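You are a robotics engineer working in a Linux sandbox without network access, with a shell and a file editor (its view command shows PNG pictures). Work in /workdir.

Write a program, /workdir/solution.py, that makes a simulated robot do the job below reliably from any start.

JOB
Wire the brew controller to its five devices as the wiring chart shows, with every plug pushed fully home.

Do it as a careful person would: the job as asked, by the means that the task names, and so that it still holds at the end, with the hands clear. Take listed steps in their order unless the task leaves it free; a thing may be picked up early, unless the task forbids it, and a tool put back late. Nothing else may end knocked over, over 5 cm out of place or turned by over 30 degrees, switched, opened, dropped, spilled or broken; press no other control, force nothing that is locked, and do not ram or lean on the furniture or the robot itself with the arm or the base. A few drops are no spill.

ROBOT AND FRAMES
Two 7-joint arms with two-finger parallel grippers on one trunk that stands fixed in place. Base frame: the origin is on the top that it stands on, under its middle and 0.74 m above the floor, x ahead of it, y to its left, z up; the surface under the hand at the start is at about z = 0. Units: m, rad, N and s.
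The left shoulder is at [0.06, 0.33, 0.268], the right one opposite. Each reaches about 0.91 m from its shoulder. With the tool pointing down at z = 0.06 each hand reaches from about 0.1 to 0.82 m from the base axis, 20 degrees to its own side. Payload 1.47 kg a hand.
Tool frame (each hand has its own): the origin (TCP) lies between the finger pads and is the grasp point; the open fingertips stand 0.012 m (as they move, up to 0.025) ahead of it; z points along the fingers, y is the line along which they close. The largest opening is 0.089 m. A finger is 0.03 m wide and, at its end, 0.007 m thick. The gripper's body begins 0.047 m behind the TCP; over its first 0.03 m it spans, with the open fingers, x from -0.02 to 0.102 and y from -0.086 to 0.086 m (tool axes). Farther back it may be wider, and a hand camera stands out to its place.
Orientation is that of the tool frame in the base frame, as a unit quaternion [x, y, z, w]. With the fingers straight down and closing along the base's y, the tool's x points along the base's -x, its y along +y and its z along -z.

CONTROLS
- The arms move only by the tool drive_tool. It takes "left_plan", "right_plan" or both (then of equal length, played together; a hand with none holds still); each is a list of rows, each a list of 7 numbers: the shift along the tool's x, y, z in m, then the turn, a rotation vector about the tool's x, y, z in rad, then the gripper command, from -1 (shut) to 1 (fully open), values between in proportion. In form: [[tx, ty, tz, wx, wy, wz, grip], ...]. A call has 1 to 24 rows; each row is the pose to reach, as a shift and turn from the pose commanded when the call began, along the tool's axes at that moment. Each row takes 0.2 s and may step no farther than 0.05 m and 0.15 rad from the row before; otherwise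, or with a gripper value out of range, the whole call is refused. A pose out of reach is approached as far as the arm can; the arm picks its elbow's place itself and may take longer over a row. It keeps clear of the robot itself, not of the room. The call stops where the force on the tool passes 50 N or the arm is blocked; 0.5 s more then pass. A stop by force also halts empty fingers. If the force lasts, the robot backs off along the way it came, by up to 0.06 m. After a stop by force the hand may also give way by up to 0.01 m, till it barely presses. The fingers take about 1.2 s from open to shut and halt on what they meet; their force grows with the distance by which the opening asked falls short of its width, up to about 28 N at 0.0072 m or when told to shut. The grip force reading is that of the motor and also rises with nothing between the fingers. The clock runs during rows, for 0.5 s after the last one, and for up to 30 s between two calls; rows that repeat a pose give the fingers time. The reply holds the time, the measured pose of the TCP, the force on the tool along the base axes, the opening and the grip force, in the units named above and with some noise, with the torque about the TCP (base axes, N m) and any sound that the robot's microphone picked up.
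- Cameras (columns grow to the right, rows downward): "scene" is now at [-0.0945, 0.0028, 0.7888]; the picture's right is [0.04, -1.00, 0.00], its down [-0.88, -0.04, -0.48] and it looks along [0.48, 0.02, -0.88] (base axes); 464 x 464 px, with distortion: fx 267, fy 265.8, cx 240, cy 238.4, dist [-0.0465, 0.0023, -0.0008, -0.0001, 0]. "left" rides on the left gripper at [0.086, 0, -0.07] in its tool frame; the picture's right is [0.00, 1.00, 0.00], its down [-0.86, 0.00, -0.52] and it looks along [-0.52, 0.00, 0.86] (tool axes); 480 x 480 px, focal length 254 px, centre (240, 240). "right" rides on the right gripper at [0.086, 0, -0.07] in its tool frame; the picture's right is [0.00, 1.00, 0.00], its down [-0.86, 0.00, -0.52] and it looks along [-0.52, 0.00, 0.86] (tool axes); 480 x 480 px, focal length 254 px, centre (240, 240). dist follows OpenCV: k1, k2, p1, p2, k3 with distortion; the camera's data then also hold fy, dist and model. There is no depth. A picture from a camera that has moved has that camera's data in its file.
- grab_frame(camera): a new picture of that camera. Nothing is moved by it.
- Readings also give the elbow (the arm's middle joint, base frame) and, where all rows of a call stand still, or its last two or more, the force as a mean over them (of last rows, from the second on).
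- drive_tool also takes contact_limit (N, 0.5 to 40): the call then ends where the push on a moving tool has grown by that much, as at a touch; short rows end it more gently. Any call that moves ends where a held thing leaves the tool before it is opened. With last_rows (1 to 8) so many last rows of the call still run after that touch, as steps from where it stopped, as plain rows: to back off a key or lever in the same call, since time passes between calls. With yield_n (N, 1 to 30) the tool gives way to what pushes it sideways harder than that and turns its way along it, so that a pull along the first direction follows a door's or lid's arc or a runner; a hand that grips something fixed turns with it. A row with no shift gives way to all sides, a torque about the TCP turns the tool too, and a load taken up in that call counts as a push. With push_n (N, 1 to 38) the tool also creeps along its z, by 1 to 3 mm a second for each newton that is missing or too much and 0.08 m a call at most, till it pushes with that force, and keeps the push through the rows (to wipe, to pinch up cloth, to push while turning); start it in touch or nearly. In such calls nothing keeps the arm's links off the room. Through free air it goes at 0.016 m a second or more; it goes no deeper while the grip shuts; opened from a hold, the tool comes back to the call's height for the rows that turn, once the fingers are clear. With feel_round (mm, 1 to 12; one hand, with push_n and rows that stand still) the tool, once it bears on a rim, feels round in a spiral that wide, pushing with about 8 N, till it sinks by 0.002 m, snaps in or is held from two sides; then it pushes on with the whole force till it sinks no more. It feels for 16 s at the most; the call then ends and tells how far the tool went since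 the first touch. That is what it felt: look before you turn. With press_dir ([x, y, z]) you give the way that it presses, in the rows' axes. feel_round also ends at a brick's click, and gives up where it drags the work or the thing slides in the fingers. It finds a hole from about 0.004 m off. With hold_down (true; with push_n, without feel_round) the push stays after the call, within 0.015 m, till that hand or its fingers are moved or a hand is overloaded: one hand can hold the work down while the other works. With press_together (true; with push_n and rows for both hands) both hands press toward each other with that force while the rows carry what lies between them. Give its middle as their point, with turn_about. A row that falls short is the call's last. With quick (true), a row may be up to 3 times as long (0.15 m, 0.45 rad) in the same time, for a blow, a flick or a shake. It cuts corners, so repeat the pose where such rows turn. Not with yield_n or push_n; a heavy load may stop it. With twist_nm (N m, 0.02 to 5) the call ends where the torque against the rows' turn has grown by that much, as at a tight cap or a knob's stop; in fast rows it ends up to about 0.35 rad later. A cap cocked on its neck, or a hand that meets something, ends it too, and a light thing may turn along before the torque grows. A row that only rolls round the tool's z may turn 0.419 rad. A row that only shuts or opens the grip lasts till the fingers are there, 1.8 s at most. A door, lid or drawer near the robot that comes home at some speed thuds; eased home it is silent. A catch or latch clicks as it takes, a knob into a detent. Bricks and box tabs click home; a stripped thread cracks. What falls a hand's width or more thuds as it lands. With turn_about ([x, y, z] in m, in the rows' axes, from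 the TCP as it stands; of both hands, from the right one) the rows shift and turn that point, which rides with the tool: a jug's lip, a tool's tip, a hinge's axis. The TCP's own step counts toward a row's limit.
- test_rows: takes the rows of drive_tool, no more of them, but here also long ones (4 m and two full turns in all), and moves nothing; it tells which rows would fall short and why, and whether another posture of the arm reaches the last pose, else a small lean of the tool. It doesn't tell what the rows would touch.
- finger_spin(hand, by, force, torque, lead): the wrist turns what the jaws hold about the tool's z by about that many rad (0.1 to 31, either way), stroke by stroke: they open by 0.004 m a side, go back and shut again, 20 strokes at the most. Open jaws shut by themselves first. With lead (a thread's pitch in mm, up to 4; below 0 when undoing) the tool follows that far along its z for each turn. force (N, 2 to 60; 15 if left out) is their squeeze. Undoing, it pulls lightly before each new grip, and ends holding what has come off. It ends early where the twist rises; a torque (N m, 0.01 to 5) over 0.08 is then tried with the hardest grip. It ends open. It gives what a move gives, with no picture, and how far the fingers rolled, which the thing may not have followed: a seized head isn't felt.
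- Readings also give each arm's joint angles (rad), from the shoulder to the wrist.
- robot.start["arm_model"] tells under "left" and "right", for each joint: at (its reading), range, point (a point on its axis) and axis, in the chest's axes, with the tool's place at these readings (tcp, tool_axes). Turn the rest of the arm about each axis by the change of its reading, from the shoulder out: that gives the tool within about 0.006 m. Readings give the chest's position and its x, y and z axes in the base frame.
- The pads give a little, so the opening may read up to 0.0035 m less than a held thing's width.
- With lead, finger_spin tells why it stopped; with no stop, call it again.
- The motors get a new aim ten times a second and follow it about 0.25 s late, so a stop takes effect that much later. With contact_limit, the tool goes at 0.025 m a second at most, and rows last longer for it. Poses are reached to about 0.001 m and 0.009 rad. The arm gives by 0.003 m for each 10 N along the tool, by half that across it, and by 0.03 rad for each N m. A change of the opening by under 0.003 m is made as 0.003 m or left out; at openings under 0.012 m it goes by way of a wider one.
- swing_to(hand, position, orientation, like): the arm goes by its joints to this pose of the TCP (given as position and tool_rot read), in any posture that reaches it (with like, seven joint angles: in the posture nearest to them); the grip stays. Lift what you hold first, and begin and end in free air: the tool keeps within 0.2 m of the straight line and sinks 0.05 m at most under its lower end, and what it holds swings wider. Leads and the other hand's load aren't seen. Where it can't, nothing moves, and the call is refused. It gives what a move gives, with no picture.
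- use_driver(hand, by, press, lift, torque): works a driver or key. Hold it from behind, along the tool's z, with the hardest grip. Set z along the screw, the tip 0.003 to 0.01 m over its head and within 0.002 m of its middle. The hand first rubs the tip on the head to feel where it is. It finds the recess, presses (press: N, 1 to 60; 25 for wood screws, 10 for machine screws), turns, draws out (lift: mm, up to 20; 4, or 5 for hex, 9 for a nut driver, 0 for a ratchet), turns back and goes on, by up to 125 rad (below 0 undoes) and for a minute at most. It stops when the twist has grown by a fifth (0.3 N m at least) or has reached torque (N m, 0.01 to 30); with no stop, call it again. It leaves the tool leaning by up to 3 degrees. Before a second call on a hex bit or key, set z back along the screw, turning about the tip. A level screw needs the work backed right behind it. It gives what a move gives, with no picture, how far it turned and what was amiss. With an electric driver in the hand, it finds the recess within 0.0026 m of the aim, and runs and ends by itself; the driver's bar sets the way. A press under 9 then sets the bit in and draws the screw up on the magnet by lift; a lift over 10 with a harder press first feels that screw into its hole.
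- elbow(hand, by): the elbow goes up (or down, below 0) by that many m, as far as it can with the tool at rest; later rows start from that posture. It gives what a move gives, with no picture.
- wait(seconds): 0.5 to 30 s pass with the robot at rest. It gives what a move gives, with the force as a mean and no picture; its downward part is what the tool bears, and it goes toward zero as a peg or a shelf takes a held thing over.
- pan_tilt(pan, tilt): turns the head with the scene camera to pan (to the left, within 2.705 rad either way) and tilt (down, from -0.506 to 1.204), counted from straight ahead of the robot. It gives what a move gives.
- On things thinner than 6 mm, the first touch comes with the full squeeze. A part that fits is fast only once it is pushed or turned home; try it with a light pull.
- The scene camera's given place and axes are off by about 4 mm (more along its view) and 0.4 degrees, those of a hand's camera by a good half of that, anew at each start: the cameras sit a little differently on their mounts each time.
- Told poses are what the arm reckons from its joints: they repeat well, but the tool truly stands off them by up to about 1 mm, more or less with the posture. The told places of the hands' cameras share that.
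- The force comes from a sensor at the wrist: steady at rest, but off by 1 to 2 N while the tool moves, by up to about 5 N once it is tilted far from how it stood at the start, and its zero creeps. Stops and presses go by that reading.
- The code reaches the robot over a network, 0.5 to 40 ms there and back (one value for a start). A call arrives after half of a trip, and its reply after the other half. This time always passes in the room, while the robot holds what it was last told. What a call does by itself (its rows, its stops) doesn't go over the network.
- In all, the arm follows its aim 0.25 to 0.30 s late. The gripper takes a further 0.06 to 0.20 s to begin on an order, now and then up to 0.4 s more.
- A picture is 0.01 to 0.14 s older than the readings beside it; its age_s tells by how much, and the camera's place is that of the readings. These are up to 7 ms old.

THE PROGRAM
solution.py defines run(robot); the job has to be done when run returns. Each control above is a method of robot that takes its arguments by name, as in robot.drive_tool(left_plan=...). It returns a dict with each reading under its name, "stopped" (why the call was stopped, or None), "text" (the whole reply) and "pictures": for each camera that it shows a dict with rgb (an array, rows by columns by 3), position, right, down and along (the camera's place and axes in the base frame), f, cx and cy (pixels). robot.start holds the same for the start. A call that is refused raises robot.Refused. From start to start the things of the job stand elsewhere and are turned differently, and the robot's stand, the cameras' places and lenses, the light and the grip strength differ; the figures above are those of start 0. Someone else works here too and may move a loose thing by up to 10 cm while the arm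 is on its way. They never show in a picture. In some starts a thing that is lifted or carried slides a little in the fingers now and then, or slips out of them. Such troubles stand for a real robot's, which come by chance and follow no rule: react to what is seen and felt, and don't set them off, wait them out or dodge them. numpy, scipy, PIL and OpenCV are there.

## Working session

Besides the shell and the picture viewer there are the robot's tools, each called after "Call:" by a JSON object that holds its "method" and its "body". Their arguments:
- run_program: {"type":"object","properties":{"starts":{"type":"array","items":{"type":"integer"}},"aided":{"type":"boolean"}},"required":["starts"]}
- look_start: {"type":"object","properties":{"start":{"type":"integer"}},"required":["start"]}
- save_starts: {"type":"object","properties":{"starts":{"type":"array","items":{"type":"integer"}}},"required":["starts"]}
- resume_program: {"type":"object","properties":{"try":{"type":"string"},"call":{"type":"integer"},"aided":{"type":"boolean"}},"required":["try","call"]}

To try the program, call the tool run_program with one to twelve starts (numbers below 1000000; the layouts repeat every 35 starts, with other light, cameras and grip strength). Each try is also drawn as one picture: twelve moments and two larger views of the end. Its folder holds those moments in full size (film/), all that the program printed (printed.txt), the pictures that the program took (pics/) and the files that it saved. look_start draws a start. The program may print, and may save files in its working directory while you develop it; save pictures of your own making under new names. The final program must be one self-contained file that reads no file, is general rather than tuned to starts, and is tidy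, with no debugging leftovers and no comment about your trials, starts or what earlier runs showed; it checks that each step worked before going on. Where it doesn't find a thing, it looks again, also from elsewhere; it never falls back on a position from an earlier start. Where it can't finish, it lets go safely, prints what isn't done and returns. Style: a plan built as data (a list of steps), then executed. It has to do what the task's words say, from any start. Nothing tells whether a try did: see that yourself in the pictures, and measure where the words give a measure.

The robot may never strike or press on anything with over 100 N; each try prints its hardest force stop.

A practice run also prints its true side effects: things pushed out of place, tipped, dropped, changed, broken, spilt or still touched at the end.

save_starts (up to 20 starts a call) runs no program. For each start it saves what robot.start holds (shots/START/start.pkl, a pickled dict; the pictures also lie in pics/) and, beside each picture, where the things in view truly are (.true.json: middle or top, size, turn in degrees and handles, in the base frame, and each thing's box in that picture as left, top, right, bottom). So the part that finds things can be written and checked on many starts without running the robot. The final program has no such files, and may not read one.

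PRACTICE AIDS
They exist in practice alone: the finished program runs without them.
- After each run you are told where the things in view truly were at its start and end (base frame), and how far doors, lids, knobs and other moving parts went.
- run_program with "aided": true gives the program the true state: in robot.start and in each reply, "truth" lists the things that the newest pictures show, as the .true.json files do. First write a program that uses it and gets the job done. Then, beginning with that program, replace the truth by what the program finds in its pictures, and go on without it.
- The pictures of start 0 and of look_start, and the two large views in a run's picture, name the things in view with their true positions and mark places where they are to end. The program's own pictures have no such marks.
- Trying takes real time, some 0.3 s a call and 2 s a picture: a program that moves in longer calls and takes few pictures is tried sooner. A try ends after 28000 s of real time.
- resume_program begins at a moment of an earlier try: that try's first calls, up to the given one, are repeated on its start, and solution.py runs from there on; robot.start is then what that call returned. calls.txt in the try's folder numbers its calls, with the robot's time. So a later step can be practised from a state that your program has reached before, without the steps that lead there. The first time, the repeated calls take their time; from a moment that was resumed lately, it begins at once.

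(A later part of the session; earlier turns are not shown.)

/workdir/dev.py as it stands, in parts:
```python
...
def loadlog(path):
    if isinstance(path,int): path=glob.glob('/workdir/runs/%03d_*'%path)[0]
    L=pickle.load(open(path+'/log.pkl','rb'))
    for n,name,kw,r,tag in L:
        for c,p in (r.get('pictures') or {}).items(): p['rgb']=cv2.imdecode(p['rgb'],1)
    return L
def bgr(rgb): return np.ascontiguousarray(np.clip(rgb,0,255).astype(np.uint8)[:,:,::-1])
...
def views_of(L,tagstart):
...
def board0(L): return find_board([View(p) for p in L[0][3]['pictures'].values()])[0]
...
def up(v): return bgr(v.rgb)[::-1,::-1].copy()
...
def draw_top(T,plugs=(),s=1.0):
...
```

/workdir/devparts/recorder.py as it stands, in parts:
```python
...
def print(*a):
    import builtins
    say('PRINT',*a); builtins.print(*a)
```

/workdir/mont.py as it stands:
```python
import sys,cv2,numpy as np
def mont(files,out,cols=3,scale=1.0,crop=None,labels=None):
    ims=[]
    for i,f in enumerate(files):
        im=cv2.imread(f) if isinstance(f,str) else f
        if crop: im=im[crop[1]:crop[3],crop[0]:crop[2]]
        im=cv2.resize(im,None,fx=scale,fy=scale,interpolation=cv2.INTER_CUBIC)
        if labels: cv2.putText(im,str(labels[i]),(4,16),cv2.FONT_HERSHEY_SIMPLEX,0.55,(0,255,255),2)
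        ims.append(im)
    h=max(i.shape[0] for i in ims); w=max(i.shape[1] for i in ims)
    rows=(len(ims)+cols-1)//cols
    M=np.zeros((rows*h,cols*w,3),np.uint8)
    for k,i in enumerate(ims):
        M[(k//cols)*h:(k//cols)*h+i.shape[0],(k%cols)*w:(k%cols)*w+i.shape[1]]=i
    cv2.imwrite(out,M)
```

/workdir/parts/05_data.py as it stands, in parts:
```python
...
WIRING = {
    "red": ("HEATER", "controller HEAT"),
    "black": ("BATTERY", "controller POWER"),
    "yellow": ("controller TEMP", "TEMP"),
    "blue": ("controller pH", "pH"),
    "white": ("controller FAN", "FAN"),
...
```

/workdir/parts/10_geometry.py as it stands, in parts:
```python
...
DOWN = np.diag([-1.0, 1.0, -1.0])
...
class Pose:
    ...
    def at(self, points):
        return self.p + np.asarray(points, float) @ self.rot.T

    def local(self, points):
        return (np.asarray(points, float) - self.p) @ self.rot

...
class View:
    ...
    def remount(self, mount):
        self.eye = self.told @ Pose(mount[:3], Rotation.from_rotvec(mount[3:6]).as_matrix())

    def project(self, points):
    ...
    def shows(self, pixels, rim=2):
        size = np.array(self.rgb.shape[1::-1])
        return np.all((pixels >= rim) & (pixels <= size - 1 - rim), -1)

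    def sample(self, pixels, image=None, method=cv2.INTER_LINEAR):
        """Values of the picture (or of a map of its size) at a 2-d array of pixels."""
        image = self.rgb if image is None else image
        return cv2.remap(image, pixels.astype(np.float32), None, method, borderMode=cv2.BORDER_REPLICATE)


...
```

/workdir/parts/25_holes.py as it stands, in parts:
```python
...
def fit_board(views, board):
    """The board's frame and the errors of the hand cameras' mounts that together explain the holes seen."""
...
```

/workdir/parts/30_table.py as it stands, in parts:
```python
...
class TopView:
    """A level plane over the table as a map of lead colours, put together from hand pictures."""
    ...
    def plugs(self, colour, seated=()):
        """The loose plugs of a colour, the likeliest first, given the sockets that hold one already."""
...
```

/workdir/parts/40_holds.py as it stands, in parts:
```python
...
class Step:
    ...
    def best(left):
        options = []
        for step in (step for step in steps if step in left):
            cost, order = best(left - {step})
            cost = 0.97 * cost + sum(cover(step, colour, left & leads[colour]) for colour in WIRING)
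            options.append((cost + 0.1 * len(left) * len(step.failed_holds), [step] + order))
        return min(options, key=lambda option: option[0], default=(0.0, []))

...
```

```bash
cd /workdir && cut -c1-230 runs/014_start0/dev.txt
```

```text
board 0.727 [0.4643, -0.0005, -0.0001] -0.0016 15
== 34 red HEATER [-0.0639, 0.2722] 0.19 unseen ['controller POWER']
  choose 34 left cost 0.2 back 0.0 False {} to None
  seen red 0.87 err [0.2, -0.9, -0.6] 0
  choose 38 left cost 0.1 back 0.0 False {} to None
  gap 0.0129 [0.0005, -0.0002, -0.0002]
   touch [0.7, 0.7, 0.2] [0.1, -0.2, 0.3] [0.1, 0.5, 2.2] 
   felt [5.9, 0.5, 0.1] [2.8, 1.4, -1.6] [0.4, -4.7, -3.3] 
   pushed [10.2, 0.5, 0.1] [0.3, 0.1, -0.3] [-19.2, 0.1, 4.8] ['heard: snap']
== 78 blue controller pH [-0.0245, 0.023] -0.33 unseen []
  choose 78 right cost 1.38 back 0.023 False {} to [-0.193, -0.05]
  seen blue 0.86 err [0.3, -1.2, -0.6] 0
  choose 82 right cost 1.41 back 0.023 False {'red': 0.05} to [-0.183, -0.05]
  gap 0.0073 [0.0002, -0.0001, 0.0007]
== 104 black controller POWER [-0.0475, 0.0743] -0.26 unseen []
  choose 104 left cost 0.15 back 0.0 False {} to None
  seen black 0.86 err [0.6, -1.2, -0.6] 0
  choose 108 left cost 0.09 back 0.0 False {} to None
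  gap 0.0129 [-0.0002, 0.0006, 0.0001]
   touch [2.4, 0.5, -0.1] [0.0, -0.1, 0.2] [1.5, 0.4, 0.1] 
   felt [8.9, 0.5, 0.0] [2.5, 1.6, 0.1] [0.2, 0.2, 0.5] ['heard: snap']
   pushed [9.9, 0.4, -0.1] [0.1, 0.2, 0.1] [-19.6, 1.1, 4.4] ['heard: snap']
== 148 black BATTERY [-0.0142, 0.1329] -0.15 unseen []
  choose 148 left cost 1.39 back 0.031 False {} to [-0.131, 0.1]
  seen black 0.81 err [-0.3, -1.3, -0.6] 0
  choose 153 left cost 1.32 back 0.031 False {} to [-0.131, 0.1]
  gap 0.0032 [-0.0007, -0.0005, 0.0022]
== 176 black BATTERY [-0.0521, 0.0785] -0.5 unseen []
  choose 176 left cost 0.59 back 0.0 False {} to None
  seen black 0.83 err [0.5, -1.6, -0.6] 1
  choose 182 left cost 0.5 back 0.0 False {} to None
  gap 0.0129 [0.0002, -0.0008, -0.0002]
   touch [1.4, 0.2, 0.4] [-0.0, -0.2, -0.3] [1.0, 0.8, 2.6] 
   felt [6.3, 0.4, 0.5] [-0.4, 2.5, 1.1] [-9.9, -2.2, 2.1] 
   pushed [10.3, 0.4, 0.4] [-0.1, 0.1, 0.1] [-19.6, -0.4, 3.5] ['heard: snap']
== 219 white FAN [-0.0624, -0.162] -0.0 unseen []
  choose 219 right cost 0.12 back 0.0 False {} to None
  seen white 0.91 err [2.0, -0.1, -0.6] 0
  choose 223 right cost 0.07 back 0.0 False {} to None
  gap 0.0171 [-0.0, -0.0001, -0.0004]
   touch [3.7, -0.2, 0.2] [-0.3, 0.0, -0.0] [0.1, -0.3, 1.9] 
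   felt [7.9, 0.4, 0.2] [0.5, 0.6, 0.7] [0.2, -0.4, 0.5] 
   pushed [11.7, 0.5, 0.2] [0.0, 0.3, 0.1] [-18.6, -2.1, 6.9] ['heard: snap']
== 263 yellow TEMP [-0.156, -0.2768] -0.17 unseen []
  choose 263 right cost 0.38 back 0.0 False {} to None
  seen yellow 0.83 err [-0.7, -1.0, -0.6] -1
  choose 269 right cost 0.3 back 0.0 False {} to None
  gap 0.0133 [-0.0003, 0.0002, 0.0002]
   touch [2.3, 0.8, 0.3] [0.1, 0.0, 0.3] [0.8, 1.2, 0.6] 
   felt [10.4, 0.7, 0.3] [-0.2, 2.2, -0.1] [-1.3, 0.2, 0.1] 
   pushed [14.5, 0.8, 0.4] [-0.2, 0.2, 0.1] [-19.2, 1.0, 7.2] ['heard: snap']
== 309 blue controller pH [-0.0758, -0.0294] -0.34 unseen []
  choose 309 left cost 0.43 back 0.0 False {'black': 0.04} to None
  seen blue 0.9 err [-0.5, -0.6, -0.6] 0
  choose 313 left cost 0.17 back 0.0 False {} to None
  gap 0.0129 [-0.0002, 0.0002, -0.0]
   touch [2.8, 0.7, 0.1] [-0.3, 0.0, -0.3] [0.6, 0.0, 0.3] 
   felt [8.6, 0.5, 0.1] [0.9, 1.3, -1.3] [0.3, -0.3, 0.1] 
   pushed [14.4, 0.4, 0.2] [0.4, 0.1, -0.1] [-19.2, 2.0, 3.6] ['heard: snap']
== 356 yellow controller TEMP [-0.1442, -0.2087] -0.17 unseen []
  choose 356 right cost 0.45 back 0.0 False {} to None
  seen yellow 0.81 err [-0.2, -1.1, -0.6] 0
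  choose 360 right cost 0.45 back 0.0 False {} to None
  gap 0.0133 [0.0003, 0.0004, -0.0004]
   touch [3.2, 0.6, 0.3] [0.3, 0.2, -0.0] [0.2, 0.0, 0.5] 
   felt [9.1, 0.6, 0.6] [-0.9, 1.5, -0.0] [-0.7, -0.1, 0.5] 
   pushed [14.9, 0.5, 0.5] [-0.1, 0.1, 0.2] [-20.6, -1.7, 1.9] ['heard: snap']
== 403 white controller FAN [-0.0603, -0.096] -0.0 unseen []
  choose 403 right cost 0.14 back 0.0 False {} to None
  seen white 0.94 err [2.1, -0.5, -0.6] 0
  choose 409 right cost 0.08 back 0.0 False {} to None
  gap 0.0171 [-0.0, 0.0005, 0.0002]
   touch [4.1, 0.3, 0.0] [0.0, 0.0, 0.2] [1.0, 0.0, 0.0] 
   pushed [12.0, 0.5, 0.3] [0.0, 0.3, 0.1] [-19.4, 0.7, 3.4] ['heard: snap']
== 451 red controller HEAT [-0.0343, 0.2136] 0.71 unseen []
  choose 451 left cost 1.9 back 0.087 False {} to [-0.167, 0.11]
  seen red 0.74 err [0.5, -0.8, -0.6] 0
  choose 455 left cost 1.68 back 0.071 False {} to [-0.151, 0.11]
  gap 0.0032 [0.0, 0.0007, 0.002]
== 478 red controller HEAT [-0.0525, 0.1072] 0.01 unseen []
  choose 478 left cost 0.14 back 0.0 False {} to None
  seen red 0.87 err [0.6, -0.6, -1.6] 0
  choose 483 left cost 0.1 back 0.0 False {} to None
  gap 0.0129 [0.0002, 0.0, -0.0]
   touch [3.8, 0.2, 1.2] [0.1, -0.0, 0.1] [1.0, 1.1, 1.6] 
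   felt [5.1, 0.5, 1.1] [-2.9, 2.1, -1.4] [-4.8, -1.3, -2.2] 
   pushed [15.5, 0.6, -1.9] [-0.2, -0.5, 0.1] [-36.2, -0.6, -0.6] ['heard: snap']
== 532 blue pH [-0.1773, -0.1005] -1.97 unseen []
  choose 532 right cost 2.89 back 0.111 False {'blue': 0.39} to [-0.191, -0.06]
  seen blue 0.79 err [4.0, -1.5, -1.6] -2
  choose 537 right cost 3.15 back 0.111 False {'red': 0.08, 'blue': 0.47} to [-0.191, -0.13]
  gap 0.0032 [-0.0005, 0.0004, 0.0048]
== 561 blue pH [-0.1732, -0.1418] -2.55 unseen []
  choose 561 right cost 2.19 back 0.023 False {} to [-0.203, -0.02]
  seen blue 0.85 err [2.0, -0.0, -3.6] 2
  choose 569 right cost 2.13 back 0.023 False {'red': 0.03} to [-0.203, -0.01]
  gap 0.0066 [-0.0011, 0.0001, 0.0022]
== 593 blue pH [-0.1754, -0.0226] -0.75 unseen []
  choose 593 right cost 1.23 back 0.0 False {} to None
  seen blue 0.87 err [1.9, -0.8, -2.6] 0
  choose 602 right cost 1.21 back 0.0 False {'red': 0.09} to None
  gap 0.0129 [0.0006, -0.0001, -0.0006]
   touch [3.2, 0.0, -0.3] [-0.1, -0.3, -0.0] [-1.0, 0.1, -0.1] 
   felt [7.6, 0.6, 4.2] [0.1, 0.9, -0.3] [-1.0, -0.1, 0.2] 
   pushed [9.4, 0.8, 3.7] [0.1, 0.3, 0.3] [-38.7, -1.3, 1.7] 
PRINT blue lead to pH: the plug doesn't go home
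== 655 blue pH [-0.1324, 0.0309] -0.15 unseen []
  choose 655 right cost 0.99 back 0.0 False {} to None
  seen blue 0.73 err [0.7, -1.8, -2.6] -3
  choose 665 right cost 1.41 back 0.0 False {'red': 0.13} to None
  gap 0.0178 [0.0001, 0.0003, 0.0002]
PRINT blue lead to pH: the fingers don't hold the lead as they should
== 688 blue pH [-0.1326, 0.0306] -0.15 unseen []
  choose 688 left cost 4.18 back 0.023 False {} to [-0.203, -0.01]
  seen blue 0.79 err [0.2, -1.1, -2.6] -3
  choose 692 left cost 4.14 back 0.023 False {} to [-0.203, -0.02]
  gap 0.0066 [-0.0002, -0.0005, 0.0021]
== 715 blue pH [-0.161, -0.0187] -0.08 unseen []
  choose 715 right cost 0.95 back 0.0 False {} to None
  seen blue 0.76 err [0.5, -1.9, -2.6] -3
  choose 722 right cost 1.1 back 0.0 False {'red': 0.08} to None
  gap 0.0175 [0.0001, 0.0005, -0.0004]
PRINT blue lead to pH: the fingers don't hold the lead as they should
== 744 blue pH [-0.1601, -0.0187] -0.08 unseen []
  choose 744 left cost 5.57 back 0.023 False {} to [-0.203, 0.03]
  seen blue 0.82 err [-0.1, -1.1, -2.6] -3
  choose 748 left cost 5.54 back 0.023 False {} to [-0.203, 0.03]
  gap 0.0066 [-0.0001, 0.0006, 0.0021]
== 773 blue pH [-0.1606, 0.029] -0.0 unseen []
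  choose 773 right cost 0.94 back 0.0 False {} to None
  seen blue 0.74 err [1.0, -1.7, -2.6] -2
  choose 780 right cost 1.04 back 0.0 False {'red': 0.07} to None
  gap 0.0175 [-0.0004, -0.0004, -0.0]
PRINT blue lead to pH: the fingers don't hold the lead as they should
== 803 blue pH [-0.1593, 0.028] -0.02 unseen []
  choose 803 right cost 7.0 back 0.0 False {} to None
  seen blue 0.74 err [0.8, -1.7, -2.6] -2
  choose 811 right cost 7.22 back 0.0 False {'red': 0.1} to None
  gap 0.0175 [0.0005, 0.0001, -0.0001]
PRINT blue lead to pH: the fingers don't hold the lead as they should
== 833 blue pH [-0.1587, 0.028] -0.0 unseen []
  choose 833 left cost 7.69 back 0.023 False {} to [-0.203, -0.02]
  seen blue 0.8 err [-0.2, -0.6, -2.6] -2
  choose 837 left cost 7.7 back 0.023 False {'red': 0.05} to [-0.203, -0.02]
  gap 0.0066 [0.0009, -0.0001, 0.0021]
seat [('HEATER', ((0.0004999999999999883), (0.8582973092727256))), ('controller HEAT', ((-0.0005000000000000126), (0.8622288913561849))), ('BATTERY', ((-0.0005000000000000126), (0.8435895781217136))), ('controller POWER', ((0.0004
PRINT Not done: the blue lead is not in pH.
```

```bash
cd /workdir && cat > t25.py <<'E'
from dev import *
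L=loadlog(sys.argv[1]); lo,hi=int(sys.argv[2]),int(sys.argv[3])
z=None
for n,name,kw,r,tag in L:
    if 'left_position' not in r: continue
    if name=='drive_tool':
        s='left' if 'left_plan' in kw else 'right'
        P=Pose(np.array(r[s+'_position']),Rotation.from_quat(r[s+'_tool_rot']).as_matrix()@DOWN); F=np.array(r[s+'_ft_force']); T=np.array(r[s+'_torque'])
        if tag=='carry': z=(F,T); first=True
        if tag=='push' and lo<=n<=hi:
            f=F-z[0]; t=T-z[1]; arm=P.rot@np.array([0.025,0,-0.0205]); M=t-np.cross(arm,f)
            if first: print('--',n); first=False
            if -f[0]>6: print(np.round(P.at([0.02,0,-0.0205])*1000,1),np.round(f,1),np.round(t,2),'M',np.round(M,2),'snap' if 'snap' in r['text'] else '')
E
python t25.py runs/014_start0 0 250;  python t25.py runs/014_start0 480 660
```

```text
-- 52
[459.6 177.9  41.6] [-9.4 -1.2  3.7] [-0.02  0.03 -0.04] M [ 0.   -0.07 -0.01] 
[459.6 177.9  41.6] [-12.9  -1.1   4.5] [-0.02  0.08 -0.04] M [ 0.   -0.07 -0.01] 
[459.6 177.9  41.6] [-16.7  -1.1   6.1] [ 0.    0.14 -0.02] M [ 0.02 -0.05  0.01] 
[460.  177.9  41.2] [-19.4  -1.2   6. ] [-0.04  0.22 -0.04] M [-0.02 -0.03 -0.01] 
[463.9 177.8  41.2] [-13.4  -0.5   0.9] [ 0.    0.29 -0.03] M [ 0.01  0.04 -0.02] snap
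[463.9 177.9  41.3] [-19.2   0.1   4.8] [-0.01  0.28  0.05] M [-0.01  0.01  0.05] 
[464.  178.   41.3] [-9.4 -0.8 -2.6] [-0.01  0.31  0.05] M [0.01 0.05 0.07] 
-- 122
[462.3  36.9  41.4] [-7.9  1.6  3.9] [0.03 0.06 0.04] M [-0.   -0.01  0.  ] 
[462.3  37.   41.4] [-9.6  1.7  4.5] [0.01 0.09 0.05] M [-0.03  0.    0.01] 
[463.1  36.9  41.4] [-12.    2.2   4.4] [0.03 0.15 0.07] M [-0.01  0.01  0.02] 
[463.2  36.9  41.5] [-15.2   1.9   4.2] [0.03 0.28 0.09] M [-0.01  0.07  0.04] 
[463.3  36.8  41.5] [-16.5   1.    4.7] [-0.01  0.33  0.09] M [-0.03  0.11  0.07] 
[463.2  36.8  41.5] [-19.6   1.1   4.4] [-0.01  0.39  0.1 ] M [-0.03  0.09  0.07] 
[463.2  36.9  41.4] [-11.6  -0.4   0.5] [-0.04  0.36 -0.01] M [-0.03  0.13  0.  ] 
[463.2  36.8  41.5] [-6.5 -2.1 -3.1] [-0.08  0.31 -0.06] M [-0.04  0.1  -0.01] 
-- 196
[460.1 289.5  42.2] [-9.9 -2.2  2.1] [-0.03  0.15 -0.06] M [ 0.02 -0.01 -0.01] 
[460.4 289.7  41.6] [-11.6  -1.9   2.6] [-0.05  0.15 -0.07] M [-0.01 -0.02 -0.02] 
[460.8 289.6  41.7] [-15.3  -0.9   3.5] [-0.06  0.2  -0.04] M [-0.04 -0.03 -0.01] 
[462.2 289.6  41.7] [-15.4  -1.1   3.4] [-0.05  0.21 -0.03] M [-0.03 -0.02 -0.  ] 
[464.1 289.7  41.6] [-16.2  -0.7   3.3] [-0.05  0.22 -0.04] M [-0.04 -0.03 -0.02] snap
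[464.1 289.7  41.6] [-19.6  -0.4   3.5] [0.01 0.16 0.05] M [ 0.02 -0.15  0.06] 
[464.1 289.7  41.6] [-8.1 -2.  -4.6] [-0.07  0.32 -0.05] M [-0.03  0.04  0.  ] 
-- 237
[ 460.9 -152.1   41.2] [-8.8 -1.2  4.8] [ 0.01  0.09 -0.04] M [ 0.04  0.03 -0.01] 
[ 461.  -152.3   41.2] [-11.6   0.5   4.6] [0.04 0.14 0.01] M [ 0.03  0.01 -0.  ] 
[ 464.4 -152.2   41.3] [-8.2  0.1  2.3] [0.08 0.12 0.  ] M [ 0.08  0.01 -0.  ] snap
[ 464.7 -152.1   41.3] [-9.8  0.6  2.1] [0.07 0.15 0.03] M [ 0.06 -0.    0.02] 
[ 464.8 -152.1   41.3] [-14.2   0.2   4.3] [ 0.05  0.28 -0.09] M [ 0.05  0.09 -0.09] 
[ 464.7 -152.1   41.3] [-18.6  -2.1   6.9] [-0.01  0.34  0.01] M [0.03 0.13 0.06] 
[ 464.7 -152.1   41.3] [-7.8  1.2 -2.2] [0.08 0.33 0.07] M [0.06 0.11 0.04] 
-- 497
[458.6  74.   42.5] [-10.4  -0.5   0.9] [ 0.01  0.19 -0.02] M [ 0.02 -0.   -0.01] 
[458.5  74.   42.4] [-13.5  -0.3   2.1] [-0.02  0.21  0.  ] M [-0.01 -0.02  0.01] 
[458.7  74.   42.5] [-18.1   1.7   4.3] [0.01 0.28 0.03] M [-0.03  0.01 -0.02] 
[459.   73.9  42.4] [-19.4   0.8   5. ] [0.   0.29 0.03] M [-0.02  0.01  0.01] 
[459.   73.9  42.5] [-22.4   0.6   4.8] [0.02 0.35 0.03] M [0.01 0.01 0.02] 
[459.2  73.9  42.4] [-25.    0.8   4.3] [0.   0.42 0.01] M [-0.02  0.01 -0.01] 
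[459.7  74.   42.5] [-28.5   1.1   5.1] [0.02 0.39 0.02] M [-0.   -0.08  0.  ] 
[459.8  74.   42.4] [-30.4   0.4   4.2] [-0.01  0.43  0.  ] M [-0.02 -0.09 -0.01] 
[460.3  74.1  42.1] [-32.1   0.6   3.8] [0.01 0.5  0.03] M [-0.   -0.07  0.01] 
[463.1  74.1  41.2] [-30.    0.2   0.5] [0.   0.45 0.03] M [-0.   -0.16  0.04] 
[463.2  74.2  41.2] [-33.3   0.3   1.6] [-0.03  0.5  -0.04] M [-0.04 -0.15 -0.05] 
[464.6  73.8  41. ] [-34.4   0.2   2.1] [0.   0.52 0.  ] M [-0.   -0.14 -0.  ] snap
[465.4  73.8  40.7] [-34.6  -0.3   0.6] [0.   0.53 0.02] M [ 0.01 -0.17  0.03] 
[466.4  73.9  40.2] [-35.5   0.    0.5] [-0.01  0.56  0.07] M [-0.01 -0.16  0.08] 
[467.9  73.8  39.5] [-36.   -0.4  -0.7] [-0.01  0.61  0.07] M [-0.   -0.15  0.09] 
[468.7  74.   39.4] [-36.2  -0.6  -0.6] [ 0.01  0.87 -0.02] M [ 0.02  0.11 -0.  ] 
[469.   74.1  39.6] [-19.9  -3.4  -9.1] [-0.07  0.61 -0.12] M [-0.   -0.02 -0.03] 
[468.9  74.2  39.6] [-17.3  -0.6  -5.5] [-0.04  0.51 -0.09] M [-0.03  0.02 -0.07] 
[468.9  74.1  39.6] [-10.6  -1.   -6.9] [-0.01  0.5  -0.19] M [ 0.01  0.11 -0.16] 
[468.9  74.1  39.6] [-8.3 -0.6 -4.8] [ 0.    0.45 -0.17] M [ 0.01  0.16 -0.15] 
-- 616
[ 456.3 -302.1   45.1] [-8.8 -0.1  2.5] [ 0.    0.09 -0.02] M [ 0.   -0.03 -0.02] 
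[ 456.6 -302.    45.1] [-12.3  -1.2   3.4] [-0.02  0.15 -0.03] M [ 0.   -0.02  0.  ] 
[ 456.9 -302.    45. ] [-16.1   0.9   2.5] [ 0.    0.09 -0.05] M [-0.02 -0.18 -0.07] 
[ 456.9 -302.    45. ] [-18.7   0.6   3.6] [ 0.    0.07 -0.04] M [-0.01 -0.23 -0.05] 
[ 456.9 -302.    44.9] [-22.7   0.2   4.9] [-0.02  0.14 -0.16] M [-0.02 -0.21 -0.16] 
[ 456.9 -301.9   44.9] [-25.6  -0.1   3.9] [-0.03  0.31 -0.03] M [-0.03 -0.12 -0.03] 
[ 457. -302.   45.] [-29.3  -0.4   3. ] [-0.02  0.26 -0.05] M [-0.01 -0.27 -0.04] 
[ 456.9 -302.    44.8] [-33.   -0.4   3.9] [ 0.04  0.39 -0.02] M [ 0.05 -0.2  -0.01] 
[ 457.1 -302.    44.9] [-36.3  -0.2   5.4] [0.02 0.54 0.  ] M [ 0.03 -0.08  0.01] 
[ 457.1 -302.    44.8] [-37.5  -0.7   3.4] [ 0.    0.58 -0.01] M [ 0.02 -0.11  0.02] 
[ 458.2 -301.9   44.6] [-38.7  -1.3   1.7] [ 0.    0.72 -0.06] M [ 0.03 -0.03 -0.03] 
[ 459.  -302.2   44.5] [-20.2   0.   -4. ] [0.   0.42 0.  ] M [ 0.   -0.09 -0.  ] 
[ 459.4 -302.3   44.4] [-12.9   0.3  -5. ] [0.02 0.33 0.02] M [ 0.01 -0.05  0.01] 
[ 459.4 -301.9   44.2] [-7.4  0.9 -6.6] [0.02 0.29 0.03] M [ 0.   -0.02  0.01] 
```

```bash
cd /workdir && cat > pics.py <<'E'
from dev import *
# pics.py run tagprefix lo hi [cols scale crop]
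L=loadlog(sys.argv[1]); V=[v for t in sys.argv[2].split(',') for v in views_of(L,t) if int(sys.argv[3])<=v.n<=int(sys.argv[4])]; V.sort(key=lambda v:v.n)
cols=int(sys.argv[5]) if len(sys.argv)>5 else 4; sc=float(sys.argv[6]) if len(sys.argv)>6 else 1
crop=eval(sys.argv[7]) if len(sys.argv)>7 else None
mont([up(v) for v in V],'tmp/a.png',cols,sc,crop,[f'{v.n} {v.tag}' for v in V])
E
python pics.py runs/014_start0 close,ready 450 730 5 1.5 '(120,90,360,330)'
```

```text
(no output)
```

View /workdir/tmp/a.png

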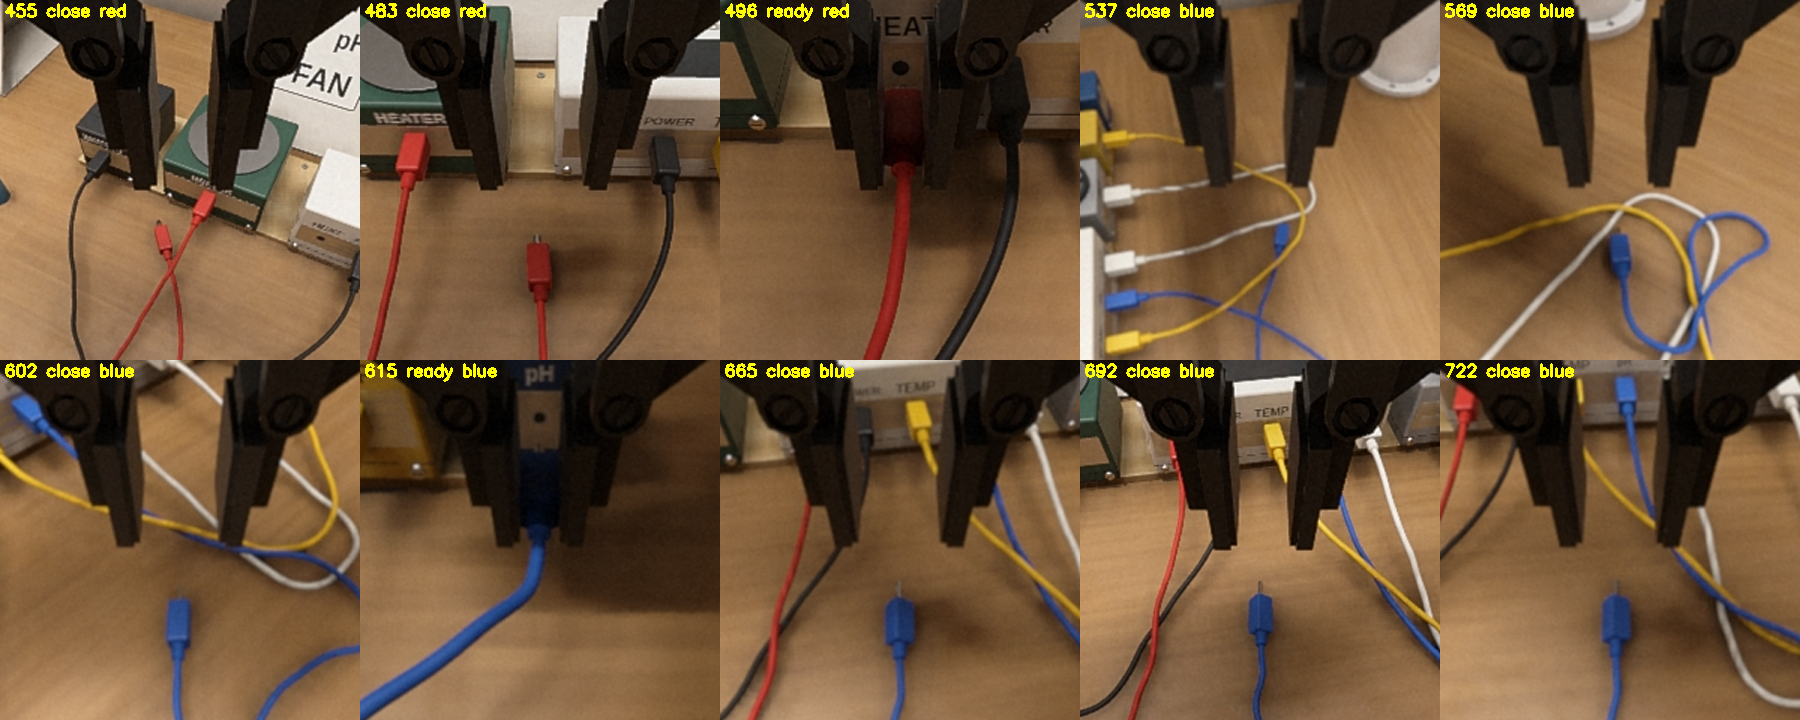

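```bash
cd /workdir && cat > maps.py <<'E'
from dev import *
def setup(path):
    L=loadlog(path); V=views_of(L,''); H=[v for v in V if v.tag in('','holes') and v.side!='scene']; b,m,_=fit_board(H,board0(L))
    for v in V:
        if v.side in m: v.remount(m[v.side])
    return L,V,b
def surveys(V):
    S=[]; 
    for k,v in enumerate(V):
        if v.tag=='survey':
            if k and V[k-1].tag=='survey' and len(S[-1])<3: S[-1].append(v)
            else: S.append([v])
    return S
def seated_at(path,n):
    seated=[]
    for l in open(path+'/dev.txt'):
        if l.startswith('SEATED') and int(l.split()[1])<=n: seated=eval(l.split(None,2)[2])
    return seated
def photo(views,b,T):
    im=np.zeros((*T.SIZE,3),np.uint8); best=np.full(T.SIZE,9.)
    for v in views:
        px=v.project(b.at(T.cells)); e=b.local(v.eye.p); st=np.linalg.norm(T.cells[...,:2]-e[:2],axis=-1)/e[2]; ok=v.shows(px)&(px[...,1]<258)&(st<best)
        im[ok]=bgr(v.sample(px,method=cv2.INTER_CUBIC))[ok]; best[ok]=st[ok]
    return im[::-1,::-1].copy()
if __name__=='__main__':
    path=sys.argv[1]; L,V,b=setup(path); S=surveys(V); ims=[]; lab=[]; mode=sys.argv[2]
    for n in sys.argv[3:]:
        if n=='all': sel=S
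        else: sel=[min(S,key=lambda s:abs(s[-1].n-int(n)))]
        for s in sel:
            T=TopView(s,b); seated=seated_at(path,s[-1].n)
            if 'p' in mode: ims.append(photo(s,b,T)[20:340,30:860]); lab.append(s[-1].n)
            if 'm' in mode: ims.append(draw_top(T,[p for c in WIRING for p in T.plugs(c,[k for k in WIRING[c] if k in seated])])[20:340,30:860]); lab.append(s[-1].n)
    mont(ims,'tmp/a.png',2 if len(ims)<9 else 3,1.1 if len(ims)<9 else 0.7,labels=lab)
E
python maps.py runs/014_start0 pm 34 78 451
```

```text
(no output)
```

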